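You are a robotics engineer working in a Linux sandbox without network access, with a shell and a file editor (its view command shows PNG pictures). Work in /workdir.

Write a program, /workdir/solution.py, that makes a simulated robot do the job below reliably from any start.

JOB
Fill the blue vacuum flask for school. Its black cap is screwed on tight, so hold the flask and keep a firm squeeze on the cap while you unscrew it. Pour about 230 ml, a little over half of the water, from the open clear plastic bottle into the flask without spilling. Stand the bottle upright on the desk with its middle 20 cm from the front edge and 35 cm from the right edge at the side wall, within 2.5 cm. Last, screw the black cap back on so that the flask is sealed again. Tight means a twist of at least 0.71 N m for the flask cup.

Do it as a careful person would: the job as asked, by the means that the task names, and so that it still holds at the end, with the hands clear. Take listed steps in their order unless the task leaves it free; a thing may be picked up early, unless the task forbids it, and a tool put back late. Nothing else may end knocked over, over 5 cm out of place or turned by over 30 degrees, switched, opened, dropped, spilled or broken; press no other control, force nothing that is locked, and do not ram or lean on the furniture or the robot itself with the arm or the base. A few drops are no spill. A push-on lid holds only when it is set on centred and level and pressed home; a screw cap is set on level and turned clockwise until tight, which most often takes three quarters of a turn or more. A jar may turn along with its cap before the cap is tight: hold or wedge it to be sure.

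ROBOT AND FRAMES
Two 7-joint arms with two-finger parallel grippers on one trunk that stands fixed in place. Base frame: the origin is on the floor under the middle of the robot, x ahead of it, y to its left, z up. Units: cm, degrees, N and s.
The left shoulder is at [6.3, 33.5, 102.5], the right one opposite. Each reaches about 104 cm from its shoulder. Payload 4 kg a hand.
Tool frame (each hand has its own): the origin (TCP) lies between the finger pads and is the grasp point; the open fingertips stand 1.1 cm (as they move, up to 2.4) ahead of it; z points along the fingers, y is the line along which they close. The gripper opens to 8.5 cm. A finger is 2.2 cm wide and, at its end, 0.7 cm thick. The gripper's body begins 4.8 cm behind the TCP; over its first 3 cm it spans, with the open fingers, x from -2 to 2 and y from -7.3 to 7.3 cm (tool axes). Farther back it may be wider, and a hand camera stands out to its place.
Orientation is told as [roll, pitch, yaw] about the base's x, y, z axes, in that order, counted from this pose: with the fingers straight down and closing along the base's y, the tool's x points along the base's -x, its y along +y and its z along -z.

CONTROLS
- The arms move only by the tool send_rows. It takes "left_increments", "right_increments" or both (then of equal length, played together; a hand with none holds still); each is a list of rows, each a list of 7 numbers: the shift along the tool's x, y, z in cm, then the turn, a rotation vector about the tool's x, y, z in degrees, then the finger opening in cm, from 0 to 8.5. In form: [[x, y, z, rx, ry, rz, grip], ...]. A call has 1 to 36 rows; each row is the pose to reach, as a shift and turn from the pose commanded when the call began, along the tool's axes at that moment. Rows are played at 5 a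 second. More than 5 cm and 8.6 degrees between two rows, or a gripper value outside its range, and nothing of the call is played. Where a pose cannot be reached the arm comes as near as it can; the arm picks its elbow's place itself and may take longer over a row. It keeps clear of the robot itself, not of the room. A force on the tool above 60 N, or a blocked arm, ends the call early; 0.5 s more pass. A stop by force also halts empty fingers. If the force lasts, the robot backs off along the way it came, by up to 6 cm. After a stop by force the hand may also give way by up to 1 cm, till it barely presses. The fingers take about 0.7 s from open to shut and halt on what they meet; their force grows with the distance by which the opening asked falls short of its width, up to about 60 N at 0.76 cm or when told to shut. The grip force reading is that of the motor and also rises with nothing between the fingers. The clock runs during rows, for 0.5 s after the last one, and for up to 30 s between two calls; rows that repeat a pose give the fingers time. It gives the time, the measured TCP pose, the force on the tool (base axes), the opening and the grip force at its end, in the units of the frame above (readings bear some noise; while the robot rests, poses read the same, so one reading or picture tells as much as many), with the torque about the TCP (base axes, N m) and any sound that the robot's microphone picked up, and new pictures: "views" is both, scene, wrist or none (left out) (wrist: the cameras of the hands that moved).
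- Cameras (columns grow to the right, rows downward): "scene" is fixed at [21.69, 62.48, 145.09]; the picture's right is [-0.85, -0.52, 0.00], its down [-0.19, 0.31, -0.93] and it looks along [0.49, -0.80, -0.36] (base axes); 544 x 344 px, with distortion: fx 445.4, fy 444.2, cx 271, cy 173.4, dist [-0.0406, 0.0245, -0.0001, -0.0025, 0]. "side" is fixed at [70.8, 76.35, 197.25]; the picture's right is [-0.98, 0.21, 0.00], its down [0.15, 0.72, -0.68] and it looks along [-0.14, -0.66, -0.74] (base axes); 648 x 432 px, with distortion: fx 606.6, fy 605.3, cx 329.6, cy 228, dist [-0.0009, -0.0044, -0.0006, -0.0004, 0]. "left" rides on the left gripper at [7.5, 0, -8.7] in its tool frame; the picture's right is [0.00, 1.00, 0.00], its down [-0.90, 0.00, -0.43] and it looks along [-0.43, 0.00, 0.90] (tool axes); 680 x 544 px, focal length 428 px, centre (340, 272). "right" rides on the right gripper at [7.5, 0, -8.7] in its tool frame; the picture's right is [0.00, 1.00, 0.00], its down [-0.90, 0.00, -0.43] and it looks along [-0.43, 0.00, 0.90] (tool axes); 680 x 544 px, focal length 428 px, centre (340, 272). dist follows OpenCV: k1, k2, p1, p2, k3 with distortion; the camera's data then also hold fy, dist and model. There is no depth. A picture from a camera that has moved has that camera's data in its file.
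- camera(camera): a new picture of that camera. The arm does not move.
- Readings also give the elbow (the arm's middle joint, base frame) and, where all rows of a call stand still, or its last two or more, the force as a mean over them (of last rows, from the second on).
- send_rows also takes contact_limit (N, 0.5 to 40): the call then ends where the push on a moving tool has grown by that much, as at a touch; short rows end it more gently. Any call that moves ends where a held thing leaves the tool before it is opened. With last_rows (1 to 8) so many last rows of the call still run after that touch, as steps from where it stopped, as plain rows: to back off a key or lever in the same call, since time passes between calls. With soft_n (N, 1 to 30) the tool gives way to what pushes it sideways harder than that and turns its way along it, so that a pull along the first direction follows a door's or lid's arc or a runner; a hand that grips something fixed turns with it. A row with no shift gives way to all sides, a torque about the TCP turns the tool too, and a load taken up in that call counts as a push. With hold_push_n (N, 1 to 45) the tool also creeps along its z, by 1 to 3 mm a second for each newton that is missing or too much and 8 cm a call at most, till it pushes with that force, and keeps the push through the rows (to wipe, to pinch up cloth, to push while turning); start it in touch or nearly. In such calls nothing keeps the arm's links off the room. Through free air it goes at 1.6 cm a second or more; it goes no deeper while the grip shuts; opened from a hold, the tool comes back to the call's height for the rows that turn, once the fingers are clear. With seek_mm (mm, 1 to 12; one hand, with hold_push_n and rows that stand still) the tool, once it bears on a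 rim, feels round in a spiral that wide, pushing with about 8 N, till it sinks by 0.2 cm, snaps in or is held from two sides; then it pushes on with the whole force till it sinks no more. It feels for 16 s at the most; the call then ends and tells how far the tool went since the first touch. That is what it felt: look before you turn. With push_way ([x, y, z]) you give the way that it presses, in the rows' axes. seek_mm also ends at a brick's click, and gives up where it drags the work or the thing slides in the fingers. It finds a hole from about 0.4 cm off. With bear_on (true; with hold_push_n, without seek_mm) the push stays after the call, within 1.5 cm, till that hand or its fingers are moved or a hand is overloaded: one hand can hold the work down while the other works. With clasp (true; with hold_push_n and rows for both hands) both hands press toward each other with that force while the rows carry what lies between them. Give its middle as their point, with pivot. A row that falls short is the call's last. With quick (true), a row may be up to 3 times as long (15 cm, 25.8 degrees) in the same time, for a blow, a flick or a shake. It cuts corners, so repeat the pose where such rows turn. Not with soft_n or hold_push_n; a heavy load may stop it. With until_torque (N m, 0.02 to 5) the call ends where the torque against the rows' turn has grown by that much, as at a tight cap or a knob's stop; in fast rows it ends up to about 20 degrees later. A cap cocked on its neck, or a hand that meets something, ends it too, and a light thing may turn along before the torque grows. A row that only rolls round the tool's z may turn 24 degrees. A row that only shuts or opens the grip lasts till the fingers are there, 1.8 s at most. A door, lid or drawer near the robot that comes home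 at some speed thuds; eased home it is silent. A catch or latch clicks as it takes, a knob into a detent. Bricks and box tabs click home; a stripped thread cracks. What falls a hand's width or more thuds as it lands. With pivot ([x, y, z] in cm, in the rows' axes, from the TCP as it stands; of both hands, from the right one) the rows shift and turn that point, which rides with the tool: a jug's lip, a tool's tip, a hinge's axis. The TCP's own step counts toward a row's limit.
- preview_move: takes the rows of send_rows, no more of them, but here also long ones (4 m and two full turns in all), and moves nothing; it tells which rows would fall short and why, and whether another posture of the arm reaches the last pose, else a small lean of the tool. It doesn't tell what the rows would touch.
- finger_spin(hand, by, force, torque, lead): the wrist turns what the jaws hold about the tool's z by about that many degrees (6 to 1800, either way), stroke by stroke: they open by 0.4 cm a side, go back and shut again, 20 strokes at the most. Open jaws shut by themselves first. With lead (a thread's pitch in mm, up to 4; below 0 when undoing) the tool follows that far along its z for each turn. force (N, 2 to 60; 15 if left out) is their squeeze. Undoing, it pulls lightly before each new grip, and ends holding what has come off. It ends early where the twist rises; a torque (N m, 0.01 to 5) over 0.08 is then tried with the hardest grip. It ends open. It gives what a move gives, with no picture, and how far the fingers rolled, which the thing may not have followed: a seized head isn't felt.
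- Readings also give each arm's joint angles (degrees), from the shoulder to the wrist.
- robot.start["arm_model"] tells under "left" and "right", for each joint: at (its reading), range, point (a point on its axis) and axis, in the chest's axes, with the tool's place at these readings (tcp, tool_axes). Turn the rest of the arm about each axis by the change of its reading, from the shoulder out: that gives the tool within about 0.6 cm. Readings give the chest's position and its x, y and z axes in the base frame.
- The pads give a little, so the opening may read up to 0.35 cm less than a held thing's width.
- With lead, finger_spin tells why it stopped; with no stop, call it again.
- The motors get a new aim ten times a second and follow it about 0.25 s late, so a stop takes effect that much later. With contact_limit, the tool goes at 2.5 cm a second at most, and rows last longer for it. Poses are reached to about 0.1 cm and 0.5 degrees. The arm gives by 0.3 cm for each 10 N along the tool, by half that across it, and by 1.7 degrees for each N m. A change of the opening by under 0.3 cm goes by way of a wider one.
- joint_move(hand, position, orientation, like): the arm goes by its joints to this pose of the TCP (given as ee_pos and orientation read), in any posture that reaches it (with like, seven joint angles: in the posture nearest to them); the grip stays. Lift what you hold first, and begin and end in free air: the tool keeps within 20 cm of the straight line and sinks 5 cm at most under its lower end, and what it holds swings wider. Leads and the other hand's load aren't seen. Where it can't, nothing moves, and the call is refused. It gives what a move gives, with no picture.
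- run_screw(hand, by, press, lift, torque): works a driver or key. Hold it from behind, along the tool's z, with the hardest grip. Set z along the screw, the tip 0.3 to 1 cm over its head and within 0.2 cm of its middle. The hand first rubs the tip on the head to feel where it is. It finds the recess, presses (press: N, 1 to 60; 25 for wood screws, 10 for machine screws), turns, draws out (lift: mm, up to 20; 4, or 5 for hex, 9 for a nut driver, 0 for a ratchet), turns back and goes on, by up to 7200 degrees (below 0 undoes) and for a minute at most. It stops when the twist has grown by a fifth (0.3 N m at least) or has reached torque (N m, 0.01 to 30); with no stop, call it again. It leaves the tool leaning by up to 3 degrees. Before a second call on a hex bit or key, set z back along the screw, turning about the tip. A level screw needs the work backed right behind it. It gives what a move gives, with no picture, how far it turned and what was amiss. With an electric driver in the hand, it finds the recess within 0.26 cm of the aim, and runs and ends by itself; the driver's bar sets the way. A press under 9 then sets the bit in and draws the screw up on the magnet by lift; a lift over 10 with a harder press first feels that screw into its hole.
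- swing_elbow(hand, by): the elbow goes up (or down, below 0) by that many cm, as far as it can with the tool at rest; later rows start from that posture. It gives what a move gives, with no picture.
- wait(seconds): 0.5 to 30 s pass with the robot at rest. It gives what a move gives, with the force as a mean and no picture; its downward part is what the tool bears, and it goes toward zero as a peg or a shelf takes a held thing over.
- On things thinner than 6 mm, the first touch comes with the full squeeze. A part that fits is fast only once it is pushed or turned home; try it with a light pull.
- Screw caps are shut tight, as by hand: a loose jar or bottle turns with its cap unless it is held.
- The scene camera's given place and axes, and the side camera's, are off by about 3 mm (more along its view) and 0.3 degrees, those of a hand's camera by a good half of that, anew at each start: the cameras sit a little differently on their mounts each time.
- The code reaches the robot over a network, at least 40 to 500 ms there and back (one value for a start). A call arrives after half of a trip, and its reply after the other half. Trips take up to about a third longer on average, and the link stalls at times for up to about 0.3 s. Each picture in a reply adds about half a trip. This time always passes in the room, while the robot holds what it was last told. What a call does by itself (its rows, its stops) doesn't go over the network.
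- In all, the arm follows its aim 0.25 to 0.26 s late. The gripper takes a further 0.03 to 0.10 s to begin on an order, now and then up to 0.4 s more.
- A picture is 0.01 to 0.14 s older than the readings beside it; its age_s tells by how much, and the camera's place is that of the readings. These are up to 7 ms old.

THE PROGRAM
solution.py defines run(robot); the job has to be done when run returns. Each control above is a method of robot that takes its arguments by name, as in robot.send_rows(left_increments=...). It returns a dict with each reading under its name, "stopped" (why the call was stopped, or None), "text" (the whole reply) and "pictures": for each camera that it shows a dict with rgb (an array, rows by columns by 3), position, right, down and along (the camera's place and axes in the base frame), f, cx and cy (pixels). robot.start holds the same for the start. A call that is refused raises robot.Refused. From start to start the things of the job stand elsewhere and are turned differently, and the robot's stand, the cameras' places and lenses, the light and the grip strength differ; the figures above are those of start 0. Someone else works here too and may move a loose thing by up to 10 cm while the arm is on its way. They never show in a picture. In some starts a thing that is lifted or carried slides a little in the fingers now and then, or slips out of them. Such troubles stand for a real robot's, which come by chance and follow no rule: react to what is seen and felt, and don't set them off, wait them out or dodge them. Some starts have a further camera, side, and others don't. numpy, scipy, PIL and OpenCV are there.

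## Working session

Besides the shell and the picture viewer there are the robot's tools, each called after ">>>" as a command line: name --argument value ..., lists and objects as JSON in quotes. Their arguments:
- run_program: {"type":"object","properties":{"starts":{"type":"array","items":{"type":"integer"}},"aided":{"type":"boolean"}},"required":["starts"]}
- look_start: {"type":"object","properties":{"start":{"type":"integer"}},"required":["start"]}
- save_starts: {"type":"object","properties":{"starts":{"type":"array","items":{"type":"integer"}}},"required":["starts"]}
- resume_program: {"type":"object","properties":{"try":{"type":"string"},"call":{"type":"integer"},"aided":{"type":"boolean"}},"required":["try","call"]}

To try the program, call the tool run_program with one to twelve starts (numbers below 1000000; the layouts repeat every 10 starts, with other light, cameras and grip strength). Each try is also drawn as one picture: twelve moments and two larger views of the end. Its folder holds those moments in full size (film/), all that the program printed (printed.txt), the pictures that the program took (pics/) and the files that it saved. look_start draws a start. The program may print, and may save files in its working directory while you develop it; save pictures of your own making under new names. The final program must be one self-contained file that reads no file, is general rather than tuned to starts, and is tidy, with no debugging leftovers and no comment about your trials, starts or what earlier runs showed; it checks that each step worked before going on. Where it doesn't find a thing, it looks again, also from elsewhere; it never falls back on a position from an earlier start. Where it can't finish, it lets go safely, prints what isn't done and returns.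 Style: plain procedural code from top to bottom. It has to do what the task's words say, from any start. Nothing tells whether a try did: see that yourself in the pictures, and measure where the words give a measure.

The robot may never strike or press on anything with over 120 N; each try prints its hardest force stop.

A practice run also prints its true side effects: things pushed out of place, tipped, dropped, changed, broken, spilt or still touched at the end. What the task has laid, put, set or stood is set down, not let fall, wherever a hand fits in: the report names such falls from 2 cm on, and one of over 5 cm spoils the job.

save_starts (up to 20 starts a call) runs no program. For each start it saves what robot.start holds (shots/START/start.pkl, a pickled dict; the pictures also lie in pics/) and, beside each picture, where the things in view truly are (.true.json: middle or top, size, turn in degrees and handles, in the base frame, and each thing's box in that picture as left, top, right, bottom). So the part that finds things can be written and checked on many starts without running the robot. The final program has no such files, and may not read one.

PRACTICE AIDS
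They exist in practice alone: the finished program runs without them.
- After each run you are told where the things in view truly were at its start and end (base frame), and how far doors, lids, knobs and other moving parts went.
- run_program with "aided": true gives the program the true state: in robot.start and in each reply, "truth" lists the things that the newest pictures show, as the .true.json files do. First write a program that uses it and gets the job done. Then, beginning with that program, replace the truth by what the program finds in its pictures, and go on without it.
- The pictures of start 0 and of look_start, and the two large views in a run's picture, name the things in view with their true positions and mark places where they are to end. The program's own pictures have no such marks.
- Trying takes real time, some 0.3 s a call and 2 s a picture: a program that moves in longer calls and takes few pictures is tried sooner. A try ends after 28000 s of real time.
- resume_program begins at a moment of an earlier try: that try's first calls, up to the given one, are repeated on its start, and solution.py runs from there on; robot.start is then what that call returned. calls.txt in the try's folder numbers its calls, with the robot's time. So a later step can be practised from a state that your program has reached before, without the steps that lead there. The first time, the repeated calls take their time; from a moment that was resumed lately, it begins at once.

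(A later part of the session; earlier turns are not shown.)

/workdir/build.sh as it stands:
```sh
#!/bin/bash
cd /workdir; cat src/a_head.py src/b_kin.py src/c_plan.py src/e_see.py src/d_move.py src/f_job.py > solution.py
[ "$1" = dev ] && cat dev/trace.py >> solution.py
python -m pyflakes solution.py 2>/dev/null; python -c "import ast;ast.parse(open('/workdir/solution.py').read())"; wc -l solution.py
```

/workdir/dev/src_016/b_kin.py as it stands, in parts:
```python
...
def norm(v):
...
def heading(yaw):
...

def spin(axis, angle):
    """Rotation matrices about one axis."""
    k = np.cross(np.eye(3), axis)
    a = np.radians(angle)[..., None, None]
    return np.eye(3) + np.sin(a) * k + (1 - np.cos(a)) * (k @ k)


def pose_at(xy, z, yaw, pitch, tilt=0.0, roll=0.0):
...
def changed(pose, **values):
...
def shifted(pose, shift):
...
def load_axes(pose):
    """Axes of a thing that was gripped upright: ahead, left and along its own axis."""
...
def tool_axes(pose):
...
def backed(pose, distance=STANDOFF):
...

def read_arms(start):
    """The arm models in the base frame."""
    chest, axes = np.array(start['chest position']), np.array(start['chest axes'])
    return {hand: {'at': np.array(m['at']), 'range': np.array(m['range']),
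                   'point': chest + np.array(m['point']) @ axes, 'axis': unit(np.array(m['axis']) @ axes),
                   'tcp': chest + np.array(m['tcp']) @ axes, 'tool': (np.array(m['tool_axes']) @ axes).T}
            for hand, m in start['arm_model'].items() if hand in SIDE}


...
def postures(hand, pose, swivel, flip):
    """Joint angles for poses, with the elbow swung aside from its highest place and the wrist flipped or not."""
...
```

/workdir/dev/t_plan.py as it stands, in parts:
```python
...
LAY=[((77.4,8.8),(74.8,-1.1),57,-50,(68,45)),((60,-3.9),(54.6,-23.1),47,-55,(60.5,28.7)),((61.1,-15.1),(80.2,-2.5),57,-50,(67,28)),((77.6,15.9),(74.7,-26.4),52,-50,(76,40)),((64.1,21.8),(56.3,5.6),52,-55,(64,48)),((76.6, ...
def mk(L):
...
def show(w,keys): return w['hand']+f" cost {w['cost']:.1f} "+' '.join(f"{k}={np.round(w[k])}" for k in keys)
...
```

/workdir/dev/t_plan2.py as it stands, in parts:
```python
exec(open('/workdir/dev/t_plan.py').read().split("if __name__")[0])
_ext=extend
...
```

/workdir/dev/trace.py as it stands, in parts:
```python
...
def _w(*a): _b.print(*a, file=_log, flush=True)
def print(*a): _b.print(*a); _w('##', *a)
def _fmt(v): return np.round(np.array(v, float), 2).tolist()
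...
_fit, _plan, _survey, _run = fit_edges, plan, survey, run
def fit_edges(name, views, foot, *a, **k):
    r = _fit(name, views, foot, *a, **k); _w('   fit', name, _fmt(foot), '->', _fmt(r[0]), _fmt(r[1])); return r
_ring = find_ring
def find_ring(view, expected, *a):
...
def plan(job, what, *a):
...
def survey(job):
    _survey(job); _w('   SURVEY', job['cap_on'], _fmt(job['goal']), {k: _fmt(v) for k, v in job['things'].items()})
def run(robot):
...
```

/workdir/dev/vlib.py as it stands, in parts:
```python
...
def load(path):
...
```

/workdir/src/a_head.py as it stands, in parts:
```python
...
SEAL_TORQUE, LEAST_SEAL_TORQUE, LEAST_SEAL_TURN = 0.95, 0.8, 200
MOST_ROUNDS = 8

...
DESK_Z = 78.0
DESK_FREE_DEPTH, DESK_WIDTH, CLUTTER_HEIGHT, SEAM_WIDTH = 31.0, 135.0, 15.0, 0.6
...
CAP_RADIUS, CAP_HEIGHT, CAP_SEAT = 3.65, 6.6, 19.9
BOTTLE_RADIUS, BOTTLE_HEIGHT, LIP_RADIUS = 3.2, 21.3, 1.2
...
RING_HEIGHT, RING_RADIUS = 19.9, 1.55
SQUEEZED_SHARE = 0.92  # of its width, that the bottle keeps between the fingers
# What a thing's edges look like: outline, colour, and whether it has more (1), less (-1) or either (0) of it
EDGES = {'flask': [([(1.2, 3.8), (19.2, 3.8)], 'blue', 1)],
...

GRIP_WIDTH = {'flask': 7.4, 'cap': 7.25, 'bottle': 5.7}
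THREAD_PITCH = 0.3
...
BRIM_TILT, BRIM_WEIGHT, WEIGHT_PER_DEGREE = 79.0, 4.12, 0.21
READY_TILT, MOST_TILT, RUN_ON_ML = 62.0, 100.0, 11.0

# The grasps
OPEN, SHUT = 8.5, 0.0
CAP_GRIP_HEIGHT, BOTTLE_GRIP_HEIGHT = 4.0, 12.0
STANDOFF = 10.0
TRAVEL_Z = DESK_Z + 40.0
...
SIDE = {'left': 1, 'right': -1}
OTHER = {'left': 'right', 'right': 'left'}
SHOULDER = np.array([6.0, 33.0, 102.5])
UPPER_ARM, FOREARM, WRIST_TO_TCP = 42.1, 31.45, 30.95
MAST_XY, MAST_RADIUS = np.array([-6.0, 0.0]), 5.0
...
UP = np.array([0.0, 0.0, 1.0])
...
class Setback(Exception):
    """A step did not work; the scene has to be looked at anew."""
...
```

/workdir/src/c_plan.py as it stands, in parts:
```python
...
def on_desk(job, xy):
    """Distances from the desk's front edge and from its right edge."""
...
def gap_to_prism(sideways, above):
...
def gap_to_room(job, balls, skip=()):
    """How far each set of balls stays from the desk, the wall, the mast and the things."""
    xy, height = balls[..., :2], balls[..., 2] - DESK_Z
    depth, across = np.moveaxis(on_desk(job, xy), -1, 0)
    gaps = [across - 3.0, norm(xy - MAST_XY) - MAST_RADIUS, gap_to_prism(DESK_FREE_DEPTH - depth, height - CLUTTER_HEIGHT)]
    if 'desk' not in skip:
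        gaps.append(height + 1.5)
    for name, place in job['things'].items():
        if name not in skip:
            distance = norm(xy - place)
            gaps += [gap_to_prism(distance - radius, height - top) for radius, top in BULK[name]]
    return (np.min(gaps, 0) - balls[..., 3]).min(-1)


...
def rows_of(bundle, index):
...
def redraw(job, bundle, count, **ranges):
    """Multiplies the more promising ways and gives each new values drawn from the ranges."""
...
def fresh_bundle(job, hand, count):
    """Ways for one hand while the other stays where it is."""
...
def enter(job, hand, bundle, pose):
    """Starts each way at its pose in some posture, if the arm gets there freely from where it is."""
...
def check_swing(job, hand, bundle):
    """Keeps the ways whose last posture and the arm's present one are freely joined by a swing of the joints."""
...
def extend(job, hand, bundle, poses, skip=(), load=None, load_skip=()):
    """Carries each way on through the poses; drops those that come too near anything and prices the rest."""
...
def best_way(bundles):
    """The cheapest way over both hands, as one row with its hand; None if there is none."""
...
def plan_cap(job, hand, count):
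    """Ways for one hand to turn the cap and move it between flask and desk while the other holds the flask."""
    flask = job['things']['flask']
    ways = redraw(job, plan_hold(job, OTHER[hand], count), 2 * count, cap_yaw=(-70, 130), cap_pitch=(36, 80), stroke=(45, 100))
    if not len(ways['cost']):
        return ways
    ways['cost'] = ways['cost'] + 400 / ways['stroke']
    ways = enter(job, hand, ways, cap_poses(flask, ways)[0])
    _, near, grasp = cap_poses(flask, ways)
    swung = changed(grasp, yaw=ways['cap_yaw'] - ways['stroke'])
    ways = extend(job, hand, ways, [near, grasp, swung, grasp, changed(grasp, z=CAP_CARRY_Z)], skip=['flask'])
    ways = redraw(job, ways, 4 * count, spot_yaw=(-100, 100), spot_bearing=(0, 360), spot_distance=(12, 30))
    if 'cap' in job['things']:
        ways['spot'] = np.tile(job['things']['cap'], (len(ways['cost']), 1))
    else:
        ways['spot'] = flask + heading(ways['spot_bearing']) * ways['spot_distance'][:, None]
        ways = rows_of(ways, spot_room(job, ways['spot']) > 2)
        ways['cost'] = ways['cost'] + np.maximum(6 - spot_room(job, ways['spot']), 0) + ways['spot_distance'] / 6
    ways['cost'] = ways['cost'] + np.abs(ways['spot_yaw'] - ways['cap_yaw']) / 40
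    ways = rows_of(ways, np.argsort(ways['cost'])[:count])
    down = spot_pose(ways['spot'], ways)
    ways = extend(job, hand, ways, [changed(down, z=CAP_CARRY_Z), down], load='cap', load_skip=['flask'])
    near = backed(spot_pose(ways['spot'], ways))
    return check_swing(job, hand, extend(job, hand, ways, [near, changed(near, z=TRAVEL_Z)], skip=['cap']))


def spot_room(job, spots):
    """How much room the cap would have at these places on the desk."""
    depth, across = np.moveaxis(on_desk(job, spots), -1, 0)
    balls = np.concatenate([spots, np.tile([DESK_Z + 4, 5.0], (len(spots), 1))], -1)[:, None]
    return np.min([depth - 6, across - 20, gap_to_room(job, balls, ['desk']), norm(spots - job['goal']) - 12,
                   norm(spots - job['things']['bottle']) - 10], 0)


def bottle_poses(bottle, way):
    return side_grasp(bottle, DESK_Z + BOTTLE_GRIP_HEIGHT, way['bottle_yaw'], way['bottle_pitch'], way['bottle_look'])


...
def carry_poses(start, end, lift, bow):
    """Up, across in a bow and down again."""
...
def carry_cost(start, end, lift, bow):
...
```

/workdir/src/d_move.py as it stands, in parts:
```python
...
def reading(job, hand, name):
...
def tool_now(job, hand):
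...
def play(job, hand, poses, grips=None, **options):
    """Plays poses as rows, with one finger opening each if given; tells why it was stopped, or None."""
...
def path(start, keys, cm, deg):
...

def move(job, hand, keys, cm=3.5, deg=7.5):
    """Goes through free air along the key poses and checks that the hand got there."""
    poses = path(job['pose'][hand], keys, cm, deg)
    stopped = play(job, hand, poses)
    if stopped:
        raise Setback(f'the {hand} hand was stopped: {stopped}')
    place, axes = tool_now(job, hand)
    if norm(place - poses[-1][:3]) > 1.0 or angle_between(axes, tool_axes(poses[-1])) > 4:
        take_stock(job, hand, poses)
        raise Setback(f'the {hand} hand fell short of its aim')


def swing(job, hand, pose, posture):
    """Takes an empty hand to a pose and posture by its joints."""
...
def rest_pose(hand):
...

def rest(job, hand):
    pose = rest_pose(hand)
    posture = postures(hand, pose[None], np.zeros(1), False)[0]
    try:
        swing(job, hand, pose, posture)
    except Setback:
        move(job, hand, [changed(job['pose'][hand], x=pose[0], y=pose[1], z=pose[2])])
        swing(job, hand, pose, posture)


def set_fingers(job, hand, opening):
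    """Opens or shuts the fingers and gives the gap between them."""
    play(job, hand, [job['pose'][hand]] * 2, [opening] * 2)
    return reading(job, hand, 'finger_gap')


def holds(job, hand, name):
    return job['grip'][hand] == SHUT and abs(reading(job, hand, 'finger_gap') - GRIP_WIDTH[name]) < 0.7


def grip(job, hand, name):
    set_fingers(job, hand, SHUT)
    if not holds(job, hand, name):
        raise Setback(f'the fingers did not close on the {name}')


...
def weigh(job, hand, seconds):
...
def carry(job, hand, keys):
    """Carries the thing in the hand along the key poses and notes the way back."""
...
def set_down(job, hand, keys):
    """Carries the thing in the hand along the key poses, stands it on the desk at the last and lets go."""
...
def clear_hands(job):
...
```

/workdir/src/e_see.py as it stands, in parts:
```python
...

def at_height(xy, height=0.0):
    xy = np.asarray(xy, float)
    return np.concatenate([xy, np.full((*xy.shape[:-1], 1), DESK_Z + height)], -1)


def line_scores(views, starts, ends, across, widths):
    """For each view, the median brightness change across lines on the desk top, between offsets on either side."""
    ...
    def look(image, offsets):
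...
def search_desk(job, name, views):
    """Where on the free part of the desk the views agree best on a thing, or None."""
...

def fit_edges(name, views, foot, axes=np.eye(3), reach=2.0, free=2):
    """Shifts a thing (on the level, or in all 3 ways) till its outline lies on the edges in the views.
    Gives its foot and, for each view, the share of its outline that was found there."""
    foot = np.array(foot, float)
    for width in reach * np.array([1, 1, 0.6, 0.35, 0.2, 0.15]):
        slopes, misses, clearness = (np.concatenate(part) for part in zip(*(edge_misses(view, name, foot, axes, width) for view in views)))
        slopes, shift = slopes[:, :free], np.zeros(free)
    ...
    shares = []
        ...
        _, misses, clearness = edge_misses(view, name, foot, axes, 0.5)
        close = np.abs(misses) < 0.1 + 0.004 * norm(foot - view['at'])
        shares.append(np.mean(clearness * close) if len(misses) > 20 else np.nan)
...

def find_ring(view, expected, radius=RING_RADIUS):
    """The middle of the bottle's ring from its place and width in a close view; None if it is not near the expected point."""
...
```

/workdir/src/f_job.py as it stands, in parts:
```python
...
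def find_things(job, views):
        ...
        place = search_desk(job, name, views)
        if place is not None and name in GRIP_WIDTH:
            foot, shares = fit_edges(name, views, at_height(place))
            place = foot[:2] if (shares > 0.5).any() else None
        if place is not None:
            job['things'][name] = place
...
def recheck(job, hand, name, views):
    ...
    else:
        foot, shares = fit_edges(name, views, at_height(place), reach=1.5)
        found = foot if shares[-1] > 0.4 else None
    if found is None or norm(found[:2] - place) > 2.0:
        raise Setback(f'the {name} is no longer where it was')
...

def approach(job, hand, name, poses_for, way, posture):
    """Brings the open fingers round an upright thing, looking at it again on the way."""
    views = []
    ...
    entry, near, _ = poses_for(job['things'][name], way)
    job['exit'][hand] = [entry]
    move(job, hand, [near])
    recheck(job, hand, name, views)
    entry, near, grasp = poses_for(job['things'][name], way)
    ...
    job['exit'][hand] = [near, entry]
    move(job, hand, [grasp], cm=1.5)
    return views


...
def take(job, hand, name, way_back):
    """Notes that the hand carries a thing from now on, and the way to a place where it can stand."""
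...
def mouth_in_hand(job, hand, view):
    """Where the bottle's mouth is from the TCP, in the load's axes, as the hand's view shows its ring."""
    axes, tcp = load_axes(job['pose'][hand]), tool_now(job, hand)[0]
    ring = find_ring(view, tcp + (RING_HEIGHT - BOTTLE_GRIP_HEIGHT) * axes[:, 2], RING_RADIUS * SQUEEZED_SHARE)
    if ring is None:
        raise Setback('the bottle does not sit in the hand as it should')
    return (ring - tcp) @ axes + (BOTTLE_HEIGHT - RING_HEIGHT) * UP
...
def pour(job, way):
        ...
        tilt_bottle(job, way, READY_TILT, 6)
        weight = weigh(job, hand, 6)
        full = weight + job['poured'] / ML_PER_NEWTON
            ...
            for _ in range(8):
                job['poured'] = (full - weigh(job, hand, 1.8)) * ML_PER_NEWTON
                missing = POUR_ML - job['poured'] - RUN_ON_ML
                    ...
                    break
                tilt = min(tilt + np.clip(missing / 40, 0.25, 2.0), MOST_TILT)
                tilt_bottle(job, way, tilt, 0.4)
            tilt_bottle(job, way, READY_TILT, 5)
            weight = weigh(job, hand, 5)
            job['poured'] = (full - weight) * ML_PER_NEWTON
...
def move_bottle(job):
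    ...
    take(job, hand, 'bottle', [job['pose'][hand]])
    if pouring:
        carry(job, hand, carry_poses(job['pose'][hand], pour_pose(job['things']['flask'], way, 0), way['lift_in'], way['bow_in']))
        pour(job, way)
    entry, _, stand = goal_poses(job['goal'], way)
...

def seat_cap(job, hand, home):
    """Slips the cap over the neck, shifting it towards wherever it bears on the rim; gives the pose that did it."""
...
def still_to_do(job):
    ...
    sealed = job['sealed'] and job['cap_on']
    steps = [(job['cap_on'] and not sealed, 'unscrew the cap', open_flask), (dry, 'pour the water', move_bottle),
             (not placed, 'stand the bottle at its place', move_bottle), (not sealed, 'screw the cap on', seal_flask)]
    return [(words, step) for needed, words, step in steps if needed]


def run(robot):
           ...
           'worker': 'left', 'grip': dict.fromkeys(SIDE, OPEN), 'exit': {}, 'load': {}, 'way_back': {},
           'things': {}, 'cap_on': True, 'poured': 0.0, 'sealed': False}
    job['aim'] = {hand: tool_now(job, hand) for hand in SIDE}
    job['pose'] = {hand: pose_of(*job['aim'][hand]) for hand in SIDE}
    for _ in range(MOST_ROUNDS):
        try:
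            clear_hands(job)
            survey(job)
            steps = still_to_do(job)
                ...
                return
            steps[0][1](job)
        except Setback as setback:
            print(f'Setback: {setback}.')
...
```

```bash
cd /workdir && cp -r src dev/src_018 && python - <<'EOF'
import re
def sub(path, old, new):
    s=open(path).read(); assert s.count(old)==1,(path,old,s.count(old)); open(path,'w').write(s.replace(old,new))
A,B,C,E,D,F=[f'src/{n}.py' for n in 'a_head b_kin c_plan e_see d_move f_job'.split()]
sub(A,"MOST_ROUNDS = 8","MOST_ROUNDS = 14")
sub(A,"SQUEEZED_SHARE = 0.92  # of its width, that the bottle keeps between the fingers\n","UPRIGHT, ON_ITS_SIDE, UPSIDE_DOWN = 0, 90, 180\n")
sub(A,"GRIP_WIDTH = {'flask': 7.4, 'cap': 7.25, 'bottle': 5.7}","GRIP_WIDTH = {'flask': 7.4, 'cap': 7.25, 'bottle': 6.05}")
sub(A,"READY_TILT, MOST_TILT, RUN_ON_ML = 62.0, 100.0, 11.0","READY_TILT, MOST_TILT, RUN_ON_ML = 62.0, 100.0, 14.0")
sub(A,"OPEN, SHUT = 8.5, 0.0\n","OPEN, SHUT = 8.5, 0.0\nSQUEEZE = {'flask': SHUT, 'cap': SHUT, 'bottle': 5.7}  # the thin bottle bears only half of the full force\n")

sub(B,'''def read_arms(start):''','''def cap_frame(place, yaw, lean):
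    """Middle and axes of the cap on the desk, with its top leant towards yaw."""
    return at_height(place, CAP_RADIUS if lean == ON_ITS_SIDE else CAP_HEIGHT / 2), spin(UP, yaw) @ spin([0, 1, 0], lean)


def read_arms(start):''')
sub(E,'''def at_height(xy, height=0.0):
    xy = np.asarray(xy, float)
    return np.concatenate([xy, np.full((*xy.shape[:-1], 1), DESK_Z + height)], -1)


''','')
sub(B,'''def spin(axis, angle):''','''def at_height(xy, height=0.0):
    xy = np.asarray(xy, float)
    return np.concatenate([xy, np.full((*xy.shape[:-1], 1), DESK_Z + height)], -1)


def spin(axis, angle):''')

sub(C,"gap_to_prism(DESK_FREE_DEPTH - depth, height - CLUTTER_HEIGHT)]","gap_to_prism(job['free_depth'] - depth, height - CLUTTER_HEIGHT)]")
sub(C,'''    ways = redraw(job, ways, 4 * count, spot_yaw=(-100, 100), spot_bearing=(0, 360), spot_distance=(12, 30))
    if 'cap' in job['things']:
        ways['spot'] = np.tile(job['things']['cap'], (len(ways['cost']), 1))
    else:
        ways['spot'] = flask + heading(ways['spot_bearing']) * ways['spot_distance'][:, None]
        ways = rows_of(ways, spot_room(job, ways['spot']) > 2)
        ways['cost'] = ways['cost'] + np.maximum(6 - spot_room(job, ways['spot']), 0) + ways['spot_distance'] / 6
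''','''    ways = redraw(job, ways, 4 * count, spot_yaw=(-100, 100))
    if 'cap' in job['things']:
        ways['spot'] = np.tile(job['things']['cap'], (len(ways['cost']), 1))
    else:
        ways = with_free_spots(job, ways)
''')
s=open(C).read(); i=s.index('def spot_room'); j=s.index('def bottle_poses')
s=s[:i]+'''def with_free_spots(job, ways):
    """Gives each way a place for the cap near the flask, and keeps those that have room there."""
    count = len(ways['cost'])
    distance = job['dice'].uniform(12, 30, count)
    spots = job['things']['flask'] + heading(job['dice'].uniform(0, 360, count)) * distance[:, None]
    depth, across = np.moveaxis(on_desk(job, spots), -1, 0)
    balls = np.concatenate([at_height(spots, 4.0), np.full((count, 1), 5.0)], -1)[:, None]
    room = np.min([depth - 6, across - 20, gap_to_room(job, balls, ['desk', 'cap']), norm(spots - job['goal']) - 12,
                   norm(spots - job['things']['bottle']) - 10], 0)
    return rows_of({**ways, 'spot': spots, 'cost': ways['cost'] + np.maximum(6 - room, 0) + distance / 6}, room > 2)


def across_cap(place, yaw, pitch):
    """Entry, standoff and grasp for a cap on the desk, however it lies."""
    grasp = backed(pose_at(place, DESK_Z + CAP_RADIUS, yaw, pitch), 0.7)
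    return changed(backed(grasp), z=TRAVEL_Z), backed(grasp), grasp


def pick_poses(place, way):
    return across_cap(place, way['pick_yaw'], way['pick_pitch'])


def put_poses(way):
    return across_cap(way['spot'], way['pick_yaw'] + way['twist'], way['pick_pitch'] + 90 * np.round(way['quarters']))


def plan_righting(job, hand, count):
    """Ways for one hand to bring the cap to a free place, turned as far towards upright as one grasp allows."""
    place, (yaw, lean) = job['things']['cap'], job['cap_lie']
    roomy = {**job, 'free_depth': max(job['free_depth'], on_desk(job, place)[0] + 10)}
    ways = redraw(job, fresh_bundle(job, hand, 1), 2 * count, pick_yaw=(-180, 180), pick_pitch=(15, 165))
    if lean == ON_ITS_SIDE:
        ways['pick_yaw'] = yaw + 180 * (ways['pick_yaw'] > 0)
    ways = enter(job, hand, ways, pick_poses(place, ways)[0])
    ways = extend(roomy, hand, ways, pick_poses(place, ways)[1:], skip=['cap'])
    ways = with_free_spots(job, redraw(job, ways, 12 * count, twist=(-150, 150), quarters=(-1.5, 1.5), lift=(-1, 22), bow=(-8, 8)))
    top, put = cap_frame(place, yaw, lean)[1][:, 2], put_poses(ways)[2]
    new_top = (tool_axes(put) @ (top @ tool_axes(ways['pose']))[..., None])[..., 0]
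    ways['cost'] = ways['cost'] + 40 * (1 - new_top[:, 2]) + 15 * new_top[:, 0] + carry_cost(ways['pose'], put, ways['lift'], ways['bow'])
    ways = rows_of(ways, (new_top[:, 2] > max(top[2], 0) - 0.5) & (np.abs(put[:, 4] - 90) < 78))
    ways = extend(roomy, hand, ways, carry_poses(ways['pose'], put_poses(ways)[2], ways['lift'], ways['bow']), load='cap')
    return check_swing(job, hand, extend(job, hand, ways, put_poses(ways)[1::-1], skip=['cap']))


'''+s[j:]
open(C,'w').write(s)

sub(E,'''def fit_edges(name, views, foot, axes=np.eye(3), reach=2.0, free=2):''','''def fit_edges(name, views, foot, axes=np.eye(3), reach=2.0, free=2, slack=0.004):''')
sub(E,"close = np.abs(misses) < 0.1 + 0.004 * norm(foot - view['at'])","close = np.abs(misses) < 0.1 + slack * norm(foot - view['at'])")
sub(E,'''def find_ring(view, expected, radius=RING_RADIUS):''','''def fit_thing(job, name, views, place, **options):
    """The place on the desk where a thing's outline fits the views, and the share of it that each view shows there."""
    if name != 'cap':
        foot, shares = fit_edges(name, views, at_height(place), **options)
        return foot[:2], shares
    middle, axes = cap_frame(place, *job['cap_lie'])
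    foot, shares = fit_edges(name, views, middle - axes[:, 2] * CAP_HEIGHT / 2, axes, **options)
    return (foot + axes[:, 2] * CAP_HEIGHT / 2)[:2], shares


def lie_of_cap(views, place):
    """The yaw and lean with which the cap's outline fits the single views best."""
    def match(lie):
        return np.nansum([fit_thing({'cap_lie': lie}, 'cap', [view], place, slack=0)[1] for view in views])

    yaw, lean = max([(0, UPRIGHT), (0, UPSIDE_DOWN), *((yaw, ON_ITS_SIDE) for yaw in range(0, 360, 15))], key=match)
    if lean == ON_ITS_SIDE:
        return max(((yaw + turn, lean) for turn in range(-9, 10, 3)), key=match)
    return yaw, lean


def find_ring(view, expected, radius=RING_RADIUS):''')

sub(D,'''def move(job, hand, keys, cm=3.5, deg=7.5):''','''def move(job, hand, keys, cm=3.5, deg=7.5, **options):''')
sub(D,'''    poses = path(job['pose'][hand], keys, cm, deg)
    stopped = play(job, hand, poses)
''','''    poses = path(job['pose'][hand], keys, cm, deg)
    stopped = play(job, hand, poses, **options)
''')
sub(D,'''def rest(job, hand):
    pose = rest_pose(hand)
    posture = postures(hand, pose[None], np.zeros(1), False)[0]
    try:
        swing(job, hand, pose, posture)
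    except Setback:
        move(job, hand, [changed(job['pose'][hand], x=pose[0], y=pose[1], z=pose[2])])
        swing(job, hand, pose, posture)
''','''def swing_elbow_high(job, hand, pose):
    swing(job, hand, pose, postures(hand, pose[None], np.zeros(1), False)[0])


def rest(job, hand):
    pose = rest_pose(hand)
    try:
        swing_elbow_high(job, hand, pose)
    except Setback:
        move(job, hand, [changed(job['pose'][hand], x=pose[0], y=pose[1], z=pose[2])])
        swing_elbow_high(job, hand, pose)
''')
sub(D,'''    return job['grip'][hand] == SHUT and abs(reading(job, hand, 'finger_gap') - GRIP_WIDTH[name]) < 0.7
''','''    return (job['grip'][hand] == SQUEEZE[name] and reading(job, hand, 'finger_force') > 10
            and abs(reading(job, hand, 'finger_gap') - GRIP_WIDTH[name]) < 0.7)
''')
sub(D,"    set_fingers(job, hand, SHUT)\n    if not holds","    set_fingers(job, hand, SQUEEZE[name])\n    if not holds")
sub(D,'''    """Opens or shuts the fingers and gives the gap between them."""
    play(job, hand, [job['pose'][hand]] * 2, [opening] * 2)
    return reading(job, hand, 'finger_gap')
''','''    play(job, hand, [job['pose'][hand]] * 2, [opening] * 2)
''')

sub(F,'''        if place is not None and name in GRIP_WIDTH:
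            foot, shares = fit_edges(name, views, at_height(place))
            place = foot[:2] if (shares > 0.5).any() else None
''','''        if place is not None and name == 'cap':
            job['cap_lie'] = lie_of_cap(views, place)
        if place is not None and name in GRIP_WIDTH:
            place, shares = fit_thing(job, name, views, place)
            place = place if (shares > 0.5).any() else None
''')
sub(F,'''        foot, shares = fit_edges(name, views, at_height(place), reach=1.5)
        found = foot if shares[-1] > 0.4 else None
''','''        found, shares = fit_thing(job, name, views, place, reach=1.5)
        found = found if shares[-1] > 0.4 else None
''')
sub(F,'''def approach(job, hand, name, poses_for, way, posture):
    """Brings the open fingers round an upright thing, looking at it again on the way."""''','''def watch_flask(job, hand):
    """Fails if the idle hand's camera shows the flask at another place than the noted one."""
    view = look(job, hand)
    place = search_desk(job, 'flask', [view, view])
    if place is not None:
        place, shares = fit_thing(job, 'flask', [view], place)
        if shares[0] > 0.7 and norm(place - job['things']['flask']) > 2.0:
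            raise Setback('the flask is no longer where it was')


def approach(job, hand, name, poses_for, way, posture, **options):
    """Brings the open fingers round a thing, looking at it again on the way."""''')
sub(F,'''    job['exit'][hand] = [entry]
    move(job, hand, [near])
''','''    job['exit'][hand] = [entry]
    move(job, hand, [near], **options)
''')
sub(F,'''    move(job, hand, [grasp], cm=1.5)
    return views
''','''    move(job, hand, [grasp], cm=1.5, **options)
    return views
''')
sub(F,'''    """Where the bottle's mouth is from the TCP, in the load's axes, as the hand's view shows its ring."""
    axes, tcp = load_axes(job['pose'][hand]), tool_now(job, hand)[0]
    ring = find_ring(view, tcp + (RING_HEIGHT - BOTTLE_GRIP_HEIGHT) * axes[:, 2], RING_RADIUS * SQUEEZED_SHARE)
''','''    """Where the bottle's mouth is from the TCP, in the load's axes, as the hand's view shows its ring."""
    axes, tcp = load_axes(job['pose'][hand]), tool_now(job, hand)[0]
    squeezed = reading(job, hand, 'finger_gap') / (2 * BOTTLE_RADIUS)
    ring = find_ring(view, tcp + (RING_HEIGHT - BOTTLE_GRIP_HEIGHT) * axes[:, 2], RING_RADIUS * squeezed)
''')
sub(F,"weight = weigh(job, hand, 6)","weight = weigh(job, hand, 15)")
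sub(F,"weigh(job, hand, 1.8)","weigh(job, hand, 2.4)")
sub(F,"np.clip(missing / 40, 0.25, 2.0)","np.clip(missing / 45, 0.25, 2.0)")
sub(F,"weight = weigh(job, hand, 5)","weight = weigh(job, hand, 10)")
sub(F,'''    if pouring:
        carry(job''','''    if pouring:
        watch_flask(job, OTHER[hand])
        carry(job''')
sub(F,'''def seat_cap(job, hand, home):''','''def right_cap(job):
    """Picks up a cap that has fallen or is in the way and puts it at a free place, turned towards upright."""
    way = plan(job, 'pick up the cap', plan_righting)
    hand = way['hand']
    approach(job, hand, 'cap', pick_poses, way, way['posture'], contact_limit=8)
    grip(job, hand, 'cap')
    take(job, hand, 'cap', [job['pose'][hand]])
    put = put_poses(way)[2]
    carry(job, hand, carry_poses(job['pose'][hand], put, way['lift'], way['bow'])[:-1])
    set_down(job, hand, [put])


def seat_cap(job, hand, home):''')
sub(F,'''    steps = [(job['cap_on'] and not sealed, 'unscrew the cap', open_flask), (dry, 'pour the water', move_bottle),
             (not placed, 'stand the bottle at its place', move_bottle), (not sealed, 'screw the cap on', seal_flask)]
    return [(words, step) for needed, words, step in steps if needed]
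''','''    fallen = 'cap' in job['things'] and job['cap_lie'][1] != UPRIGHT
    steps = [(job['cap_on'] and not sealed, 'unscrew the cap', open_flask), (dry, 'pour the water', move_bottle),
             (not placed, 'stand the bottle at its place', move_bottle), (fallen, 'stand the cap up', right_cap),
             (not sealed, 'screw the cap on', seal_flask)]
    return [(words, step) for needed, words, step in steps if needed]


def do_step(job, step):
    """Does a step; where there is no free way to do it, moves the cap to make room."""
    try:
        step(job)
    except Stuck:
        if step is right_cap or 'cap' not in job['things']:
            raise
        right_cap(job)
''')
sub(F,"            steps[0][1](job)\n","            do_step(job, steps[0][1])\n")
sub(F,"'things': {}, 'cap_on': True, 'poured': 0.0, 'sealed': False}","'things': {}, 'free_depth': DESK_FREE_DEPTH, 'cap_on': True, 'cap_lie': (0, UPRIGHT), 'poured': 0.0, 'sealed': False}")
sub(F,'''    for _ in range(MOST_ROUNDS):
        try:
            clear_hands(job)
''','''    for attempt in range(MOST_ROUNDS):
        try:
            if attempt == 0:
                swing_elbow_high(job, WALL_HAND, job['pose'][WALL_HAND])
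            clear_hands(job)
''')
sub(A,"OTHER = {'left': 'right', 'right': 'left'}\n","OTHER = {'left': 'right', 'right': 'left'}\nWALL_HAND = 'right'\n")
sub('dev/trace.py',"r = _fit(name, views, foot, *a, **k); _w(","r = _fit(name, views, foot, *a, **k)\n    if k.get('slack') != 0: _w(")
sub('dev/trace.py',"_fmt(r[1])); return r","_fmt(r[1]))\n    return r")
sub('dev/trace.py',"_w('   SURVEY', job['cap_on'],","_w('   SURVEY', job['cap_on'], job['cap_lie'],")
EOF
./build.sh dev; cat dev/t_plan.py | head -40
```

```text
1315 solution.py
import sys,time,pickle,numpy as np
np.set_printoptions(precision=1,suppress=True,linewidth=170)
for f in 'a_head b_kin c_plan'.split(): exec(open(f'/workdir/src/{f}.py').read())
def joints_now(job,hand): return job['q'][hand][None]
st=pickle.load(open('/workdir/shots/8/start.pkl','rb'))
LAY=[((77.4,8.8),(74.8,-1.1),57,-50,(68,45)),((60,-3.9),(54.6,-23.1),47,-55,(60.5,28.7)),((61.1,-15.1),(80.2,-2.5),57,-50,(67,28)),((77.6,15.9),(74.7,-26.4),52,-50,(76,40)),((64.1,21.8),(56.3,5.6),52,-55,(64,48)),((76.6,22),(70.5,6.4),52,-50,(66,50)),((54.9,21),(54.7,-16.7),47,-50,(67,40)),((62.7,41),(74.3,21.8),52,-50,(64,54.5)),((71.3,16),(63.5,-16.7),52,-50,(65.5,32.7)),((71.8,26),(61.2,-5.2),47,-50,(60.5,35.6))]
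def mk(L):
    f,b,x0,y0,m=L
    job={'arms':read_arms(st),'corner':np.array([x0,y0],float),'desk_axes':np.eye(2),'dice':np.random.default_rng(0),'things':{'flask':np.array(f,float),'bottle':np.array(b,float),'mug':np.array(m,float),'lid':np.array([x0+9.,y0+25])}}
    job['goal']=from_desk(job,20.,35.); job['q']={}
    for h in SIDE:
        p=pose_at([40,30*SIDE[h]],125,-6*SIDE[h],42)[None]; job['q'][h]=follow(job['arms'][h],postures(h,p,np.zeros(1),np.zeros(1,bool)),p)[0][0]
    return job
def show(w,keys): return w['hand']+f" cost {w['cost']:.1f} "+' '.join(f"{k}={np.round(w[k])}" for k in keys)
def test(L):
    job=mk(L); t=time.time()
    w=plan(job,'uncap',plan_cap)
    print('  open ',show(w,['hold_yaw','hold_pitch','cap_yaw','cap_pitch','stroke','spot','spot_yaw']),f'{time.time()-t:.1f}s'); t=time.time()
    job['things']['cap']=w['spot']
    w=plan(job,'pour',plan_bottle,True)
    print('  pour ',show(w,['bottle_yaw','bottle_pitch','pour_yaw','pour_side','lift_in','bow_in','goal_yaw','lift_out','bow_out']),f'{time.time()-t:.1f}s'); t=time.time()
    job['things']['bottle']=job['goal']
    w=plan(job,'recap',plan_cap)
    print('  close',show(w,['hold_yaw','hold_pitch','cap_yaw','cap_pitch','stroke','spot_yaw']),f'{time.time()-t:.1f}s')
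if __name__=='__main__':
    print(mk(LAY[0])['q'])
    for i,L in enumerate(LAY):
        print(i,L)
        try: test(L)
        except Stuck as e: print('  STUCK',e)
```

```bash
cd /workdir && sed -i "s/job={'arms':read_arms(st),/job={'free_depth':DESK_FREE_DEPTH,'arms':read_arms(st),/" dev/t_plan.py && cat > dev/t_right.py <<'EOF'
__name__='x'; exec(open('/workdir/dev/t_plan.py').read())
rng=np.random.default_rng(int(sys.argv[1]))
for n in range(16):
    i=rng.integers(10); job=mk(LAY[i]); job['things']['bottle']=job['goal']
    while True:
        p=job['things']['flask']+heading(rng.uniform(0,360))*rng.uniform(8,35); d,a=on_desk(job,p)
        if 4<d<31 and a>10 and min(norm(p-job['things'][k]) for k in ('mug','bottle'))>10: break
    job['things']['cap']=p; job['cap_lie']=(round(rng.uniform(0,360)),90) if rng.random()<0.75 else (0,180)
    o=f"L{i} cap {p} d{d:.0f} fl{norm(p-job['things']['flask']):.0f} mug{norm(p-job['things']['mug']):.0f} {job['cap_lie']}"; t=time.time()
    for k in range(4):
        try: w=plan(job,'r',plan_righting)
        except Stuck: o+=' STUCK'; break
        top=tool_axes(put_poses(w)[2])@tool_axes(pick_poses(job['things']['cap'],w)[2]).T@cap_frame(p,*job['cap_lie'])[1][:,2]
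        job['things']['cap']=w['spot']; job['cap_lie']=(round(np.degrees(np.arctan2(top[1],top[0]))),90 if abs(top[2])<0.5 else 0 if top[2]>0 else 180)
        o+=f" | {w['hand'][0]} c{w['cost']:.0f} y{w['pick_yaw']:.0f} p{w['pick_pitch']:.0f} q{w['quarters']:.0f} tw{w['twist']:.0f} -> {job['cap_lie']}"
        if job['cap_lie'][1]==0:
            try: o+=f" seal c{plan(job,'s',plan_cap)['cost']:.0f}"; break
            except Stuck: o+=' sealSTUCK'
    print(o,f'{time.time()-t:.0f}s',flush=True)
EOF
export OMP_NUM_THREADS=1 OPENBLAS_NUM_THREADS=1; (timeout 560 python dev/t_right.py 1 > /tmp/r1.txt 2>&1 &) ; timeout 560 python dev/t_right.py 2; sleep 5; cat /tmp/r1.txt
```

```text
L8 cap [62.3 44.6] d10 fl30 mug12 (216, 90) STUCK 4s
L2 cap [72.7  0.8] d16 fl20 mug28 (152, 90) | l c26 y332 p32 q1 tw-126 -> (167, 0) seal c19 9s
L2 cap [ 87.  -20.5] d30 fl26 mug52 (67, 90) STUCK 1s
L6 cap [77.3  2.7] d30 fl29 mug39 (333, 90) | l c61 y333 p61 q0 tw-17 -> (-44, 90) | l c54 y-44 p76 q0 tw-34 -> (-78, 90) | r c40 y102 p67 q-0 tw-82 -> (-160, 90) | r c19 y-160 p128 q-1 tw-128 -> (-121, 0) seal c14 41s
L2 cap [ 80.8 -32.6] d24 fl26 mug62 (0, 180) STUCK 6s
L4 cap [76.9  6.7] d25 fl20 mug43 (0, 180) | r c75 y36 p22 q1 tw123 -> (-21, 90) | r c57 y-21 p61 q-0 tw108 -> (87, 90) | r c54 y87 p63 q-0 tw-6 -> (81, 90) | r c53 y81 p60 q0 tw-13 -> (68, 90) 40s
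L4 cap [74.4  3. ] d22 fl21 mug46 (122, 90) STUCK 3s
L6 cap [62.2 26.3] d15 fl9 mug14 (164, 90) STUCK 4s
L2 cap [ 70.5 -30.9] d13 fl18 mug59 (0, 180) STUCK 7s
L8 cap [60.2 23.3] d8 fl13 mug11 (65, 90) STUCK 10s
L7 cap [68.  31.7] d16 fl11 mug23 (176, 90) STUCK 4s
L6 cap [58.8 47.3] d12 fl27 mug11 (15, 90) STUCK 4s
L7 cap [78.7 42.3] d27 fl16 mug19 (298, 90) STUCK 1s
L2 cap [68.4 -9. ] d11 fl10 mug37 (0, 180) | l c92 y-89 p41 q1 tw-45 -> (46, 90) | r c65 y46 p57 q-0 tw-19 -> (27, 90) | l c57 y27 p45 q-0 tw-111 -> (-84, 90) | l c53 y-84 p46 q-0 tw8 -> (-76, 90) 30s
L3 cap [73.7 24.4] d22 fl9 mug16 (132, 90) | l c49 y132 p114 q-1 tw-77 -> (175, 0) seal c27 18s
L4 cap [56.  20.6] d4 fl8 mug29 (76, 90) STUCK 4s
L4 cap [75.4 18.2] d23 fl12 mug32 (0, 180) STUCK 11s
L5 cap [69.2 40. ] d17 fl19 mug11 (0, 180) STUCK 11s
L2 cap [ 61.6 -37.6] d5 fl23 mug66 (284, 90) | r c89 y284 p65 q-0 tw113 -> (37, 90) | r c64 y37 p64 q0 tw5 -> (42, 90) | r c61 y42 p66 q-0 tw6 -> (48, 90) | l c60 y48 p52 q0 tw-112 -> (-64, 90) 36s
L4 cap [76.7 35.9] d25 fl19 mug18 (94, 90) STUCK 1s
L0 cap [73.4 29.5] d16 fl21 mug16 (0, 180) | l c64 y-124 p129 q-1 tw44 -> (-80, 90) | l c52 y-80 p59 q-0 tw-5 -> (-85, 90) | l c55 y-85 p40 q0 tw7 -> (-78, 90) | l c54 y-78 p54 q0 tw2 -> (-76, 90) 37s
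L7 cap [80.9 69.9] d29 fl34 mug23 (42, 90) | l c70 y42 p53 q0 tw-5 -> (37, 90) | r c53 y37 p43 q-0 tw40 -> (77, 90) | r c50 y77 p34 q0 tw2 -> (79, 90) | r c51 y79 p46 q0 tw4 -> (83, 90) 23s
L4 cap [68.2 -2.4] d16 fl25 mug51 (0, 180) | r c56 y27 p35 q1 tw-124 -> (83, 90) | r c50 y83 p55 q-0 tw-4 -> (79, 90) | r c52 y259 p136 q0 tw2 -> (81, 90) | r c53 y81 p56 q-0 tw6 -> (87, 90) 30s
L6 cap [76.5 26.5] d29 fl22 mug17 (22, 90) | l c83 y22 p65 q-0 tw-121 -> (-99, 90) | r c26 y-99 p110 q-1 tw120 -> (152, 0) seal c21 29s
L4 cap [78.5  2.6] d27 fl24 mug48 (302, 90) STUCK 3s
```

```bash
cd /workdir && python - <<'EOF'
import pickle,numpy as np
st=pickle.load(open('shots/8/start.pkl','rb')); print(st['arm_model']['left']['range'])
def sub(path, old, new):
    s=open(path).read(); assert s.count(old)==1,(path,old,s.count(old)); open(path,'w').write(s.replace(old,new))
C='src/c_plan.py'
s=open(C).read(); i=s.index('def across_cap'); j=s.index('def bottle_poses')
s=s[:i]+'''def across_cap(place, yaw, pitch, rise):
    """Entry, standoff and grasp for a cap on the desk, however it lies."""
    grasp = backed(pose_at(place, DESK_Z + CAP_RADIUS, yaw, pitch), 0.7)
    return shifted(backed(grasp), np.multiply.outer(rise, UP)), backed(grasp), grasp


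def pick_poses(place, way):
    return across_cap(place, way['pick_yaw'], way['pick_pitch'], way['pick_rise'])


def put_poses(way):
    return across_cap(way['spot'], way['pick_yaw'] + way['twist'], way['pick_pitch'] + way['tip'], way['put_rise'])


def plan_righting(job, hand, count):
    """Ways for one hand to bring the cap to a free place, turned as far towards upright as one grasp allows."""
    place, (yaw, lean) = job['things']['cap'], job['cap_lie']
    roomy = {**job, 'free_depth': max(job['free_depth'], on_desk(job, place)[0] + 10)}
    ways = redraw(job, fresh_bundle(job, hand, 1), 2 * count, pick_yaw=(-180, 180), pick_pitch=(15, 165), pick_rise=(3, 30))
    if lean == ON_ITS_SIDE:
        ways['pick_yaw'] = yaw + 180 * (ways['pick_yaw'] > 0)
    ways = enter(job, hand, ways, pick_poses(place, ways)[0])
    ways = extend(roomy, hand, ways, pick_poses(place, ways)[1:], skip=['cap'])
    ways = redraw(job, ways, 20 * count, twist=(-200, 200), tip=(-1.5, 1.5), lift=(-1, 22), bow=(-8, 8), put_rise=(3, 30))
    ways = with_free_spots(job, {**ways, 'tip': 90 * np.round(ways['tip'])})
    top, put = cap_frame(place, yaw, lean)[1][:, 2], put_poses(ways)[2]
    new_top = (tool_axes(put) @ (top @ tool_axes(ways['pose']))[..., None])[..., 0]
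    ways['cost'] = ways['cost'] + 60 * (1 - new_top[:, 2]) + 30 * new_top[:, 0] + carry_cost(ways['pose'], put, ways['lift'], ways['bow'])
    ways = rows_of(ways, (new_top[:, 2] > max(top[2], 0) - 0.5) & (np.abs(put[:, 4] - 90) < 78))
    ways = extend(roomy, hand, ways, carry_poses(ways['pose'], put_poses(ways)[2], ways['lift'], ways['bow']), load='cap')
    return check_swing(job, hand, extend(job, hand, ways, put_poses(ways)[1::-1], skip=['cap']))


'''+s[j:]
open(C,'w').write(s)
sub('src/f_job.py','''    put = put_poses(way)[2]
    carry(job, hand, carry_poses(job['pose'][hand], put, way['lift'], way['bow'])[:-1])
    set_down(job, hand, [put])
''','''    entry, _, put = put_poses(way)
    carry(job, hand, carry_poses(job['pose'][hand], put, way['lift'], way['bow'])[:-1])
    set_down(job, hand, [put])
    job['exit'][hand][1] = entry
''')
sub('dev/t_right.py',"q{w['quarters']:.0f}","q{w['tip']:.0f}")
sub('dev/t_right.py',"range(16)","range(12)")
EOF
cat > dev/t_right2.py <<'EOF'
__name__='x'; exec(open('/workdir/dev/t_plan.py').read())
def wrap(n):
    f=globals()[n]
    def g(job,*a,**k):
        r=f(job,*a,**k); b=[x for x in a if isinstance(x,dict)][0]; print(f" {n[:4]} {len(b['cost'])}>{len(r['cost'])}",end=''); return r
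    globals()[n]=g
for n in ('enter','extend','with_free_spots','check_swing'): wrap(n)
for i,p,lie in [(8,(62.3,44.6),(216,90)),(2,(87,-20.5),(67,90)),(2,(80.8,-32.6),(0,180)),(4,(74.4,3),(122,90)),(2,(70.5,-30.9),(0,180)),(7,(68,31.7),(176,90)),(7,(78.7,42.3),(298,90)),(4,(76.7,35.9),(94,90)),(9,(76.3,49.7),(270,90)),(4,(68.2,-2.4),(83,90))]:
    job=mk(LAY[i]); job['things']['bottle']=job['goal']; job['things']['cap']=np.array(p,float); job['cap_lie']=lie; job['least_gap']=0.3
    for h in SIDE:
        print(i,p,lie,h,end=''); w=best_way({h:plan_righting(job,h,900)})
        print('',w and show(w,['pick_yaw','pick_pitch','tip','twist']))
EOF
python dev/t_right2.py
```

```text
[[-175.0, 175.0], [-126.0, 126.0], [-175.0, 175.0], [2.0, 145.0], [-175.0, 175.0], [-117.0, 117.0], [-175.0, 175.0]]
8 (62.3, 44.6) (216, 90) left chec 819>533 ente 1800>533 exte 533>0 with 0>0 exte 0>0 exte 0>0 chec 0>0 None
8 (62.3, 44.6) (216, 90) right chec 317>1 ente 1800>1 exte 1>0 with 0>0 exte 0>0 exte 0>0 chec 0>0 None
2 (87, -20.5) (67, 90) left chec 0>0 ente 1800>0 exte 0>0 with 0>0 exte 0>0 exte 0>0 chec 0>0 None
2 (87, -20.5) (67, 90) right chec 196>0 ente 1800>0 exte 0>0 with 0>0 exte 0>0 exte 0>0 chec 0>0 None
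2 (80.8, -32.6) (0, 180) left chec 96>14 ente 1800>14 exte 14>0 with 0>0 exte 0>0 exte 0>0 chec 0>0 None
2 (80.8, -32.6) (0, 180) right chec 430>115 ente 1800>115 exte 115>62 with 18000>1612 exte 524>0 exte 0>0 chec 0>0 None
4 (74.4, 3) (122, 90) left chec 651>208 ente 1800>208 exte 208>41 with 18000>3033 exte 2047>157 exte 157>103 chec 103>92 left cost 39.9 pick_yaw=302 pick_pitch=72.0 tip=-0.0 twist=49.0
4 (74.4, 3) (122, 90) right chec 0>0 ente 1800>0 exte 0>0 with 0>0 exte 0>0 exte 0>0 chec 0>0 None
2 (70.5, -30.9) (0, 180) left chec 202>29 ente 1800>29 exte 29>0 with 0>0 exte 0>0 exte 0>0 chec 0>0 None
2 (70.5, -30.9) (0, 180) right chec 671>171 ente 1800>171 exte 171>110 with 18000>1612 exte 299>0 exte 0>0 chec 0>0 None
7 (68, 31.7) (176, 90) left chec 684>204 ente 1800>204 exte 204>8 with 18000>3000 exte 1014>328 exte 328>160 chec 160>158 left cost 74.5 pick_yaw=356 pick_pitch=90.0 tip=-0.0 twist=15.0
7 (68, 31.7) (176, 90) right chec 99>0 ente 1800>0 exte 0>0 with 0>0 exte 0>0 exte 0>0 chec 0>0 None
7 (78.7, 42.3) (298, 90) left chec 307>98 ente 1800>98 exte 98>16 with 18000>3000 exte 1014>42 exte 42>33 chec 33>31 left cost 110.7 pick_yaw=298 pick_pitch=64.0 tip=0.0 twist=9.0
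7 (78.7, 42.3) (298, 90) right chec 0>0 ente 1800>0 exte 0>0 with 0>0 exte 0>0 exte 0>0 chec 0>0 None
4 (76.7, 35.9) (94, 90) left chec 0>0 ente 1800>0 exte 0>0 with 0>0 exte 0>0 exte 0>0 chec 0>0 None
4 (76.7, 35.9) (94, 90) right chec 0>0 ente 1800>0 exte 0>0 with 0>0 exte 0>0 exte 0>0 chec 0>0 None
9 (76.3, 49.7) (270, 90) left chec 3>0 ente 1800>0 exte 0>0 with 0>0 exte 0>0 exte 0>0 chec 0>0 None
9 (76.3, 49.7) (270, 90) right chec 0>0 ente 1800>0 exte 0>0 with 0>0 exte 0>0 exte 0>0 chec 0>0 None
4 (68.2, -2.4) (83, 90) left chec 461>150 ente 1800>150 exte 150>37 with 18000>3033 exte 2025>101 exte 101>66 chec 66>49 left cost 18.6 pick_yaw=83 pick_pitch=115.0 tip=-90.0 twist=-57.0
4 (68.2, -2.4) (83, 90) right chec 625>323 ente 1800>323 exte 323>98 with 18000>3052 exte 980>135 exte 135>92 chec 92>92 right cost 61.8 pick_yaw=83 pick_pitch=66.0 tip=-0.0 twist=24.0
```

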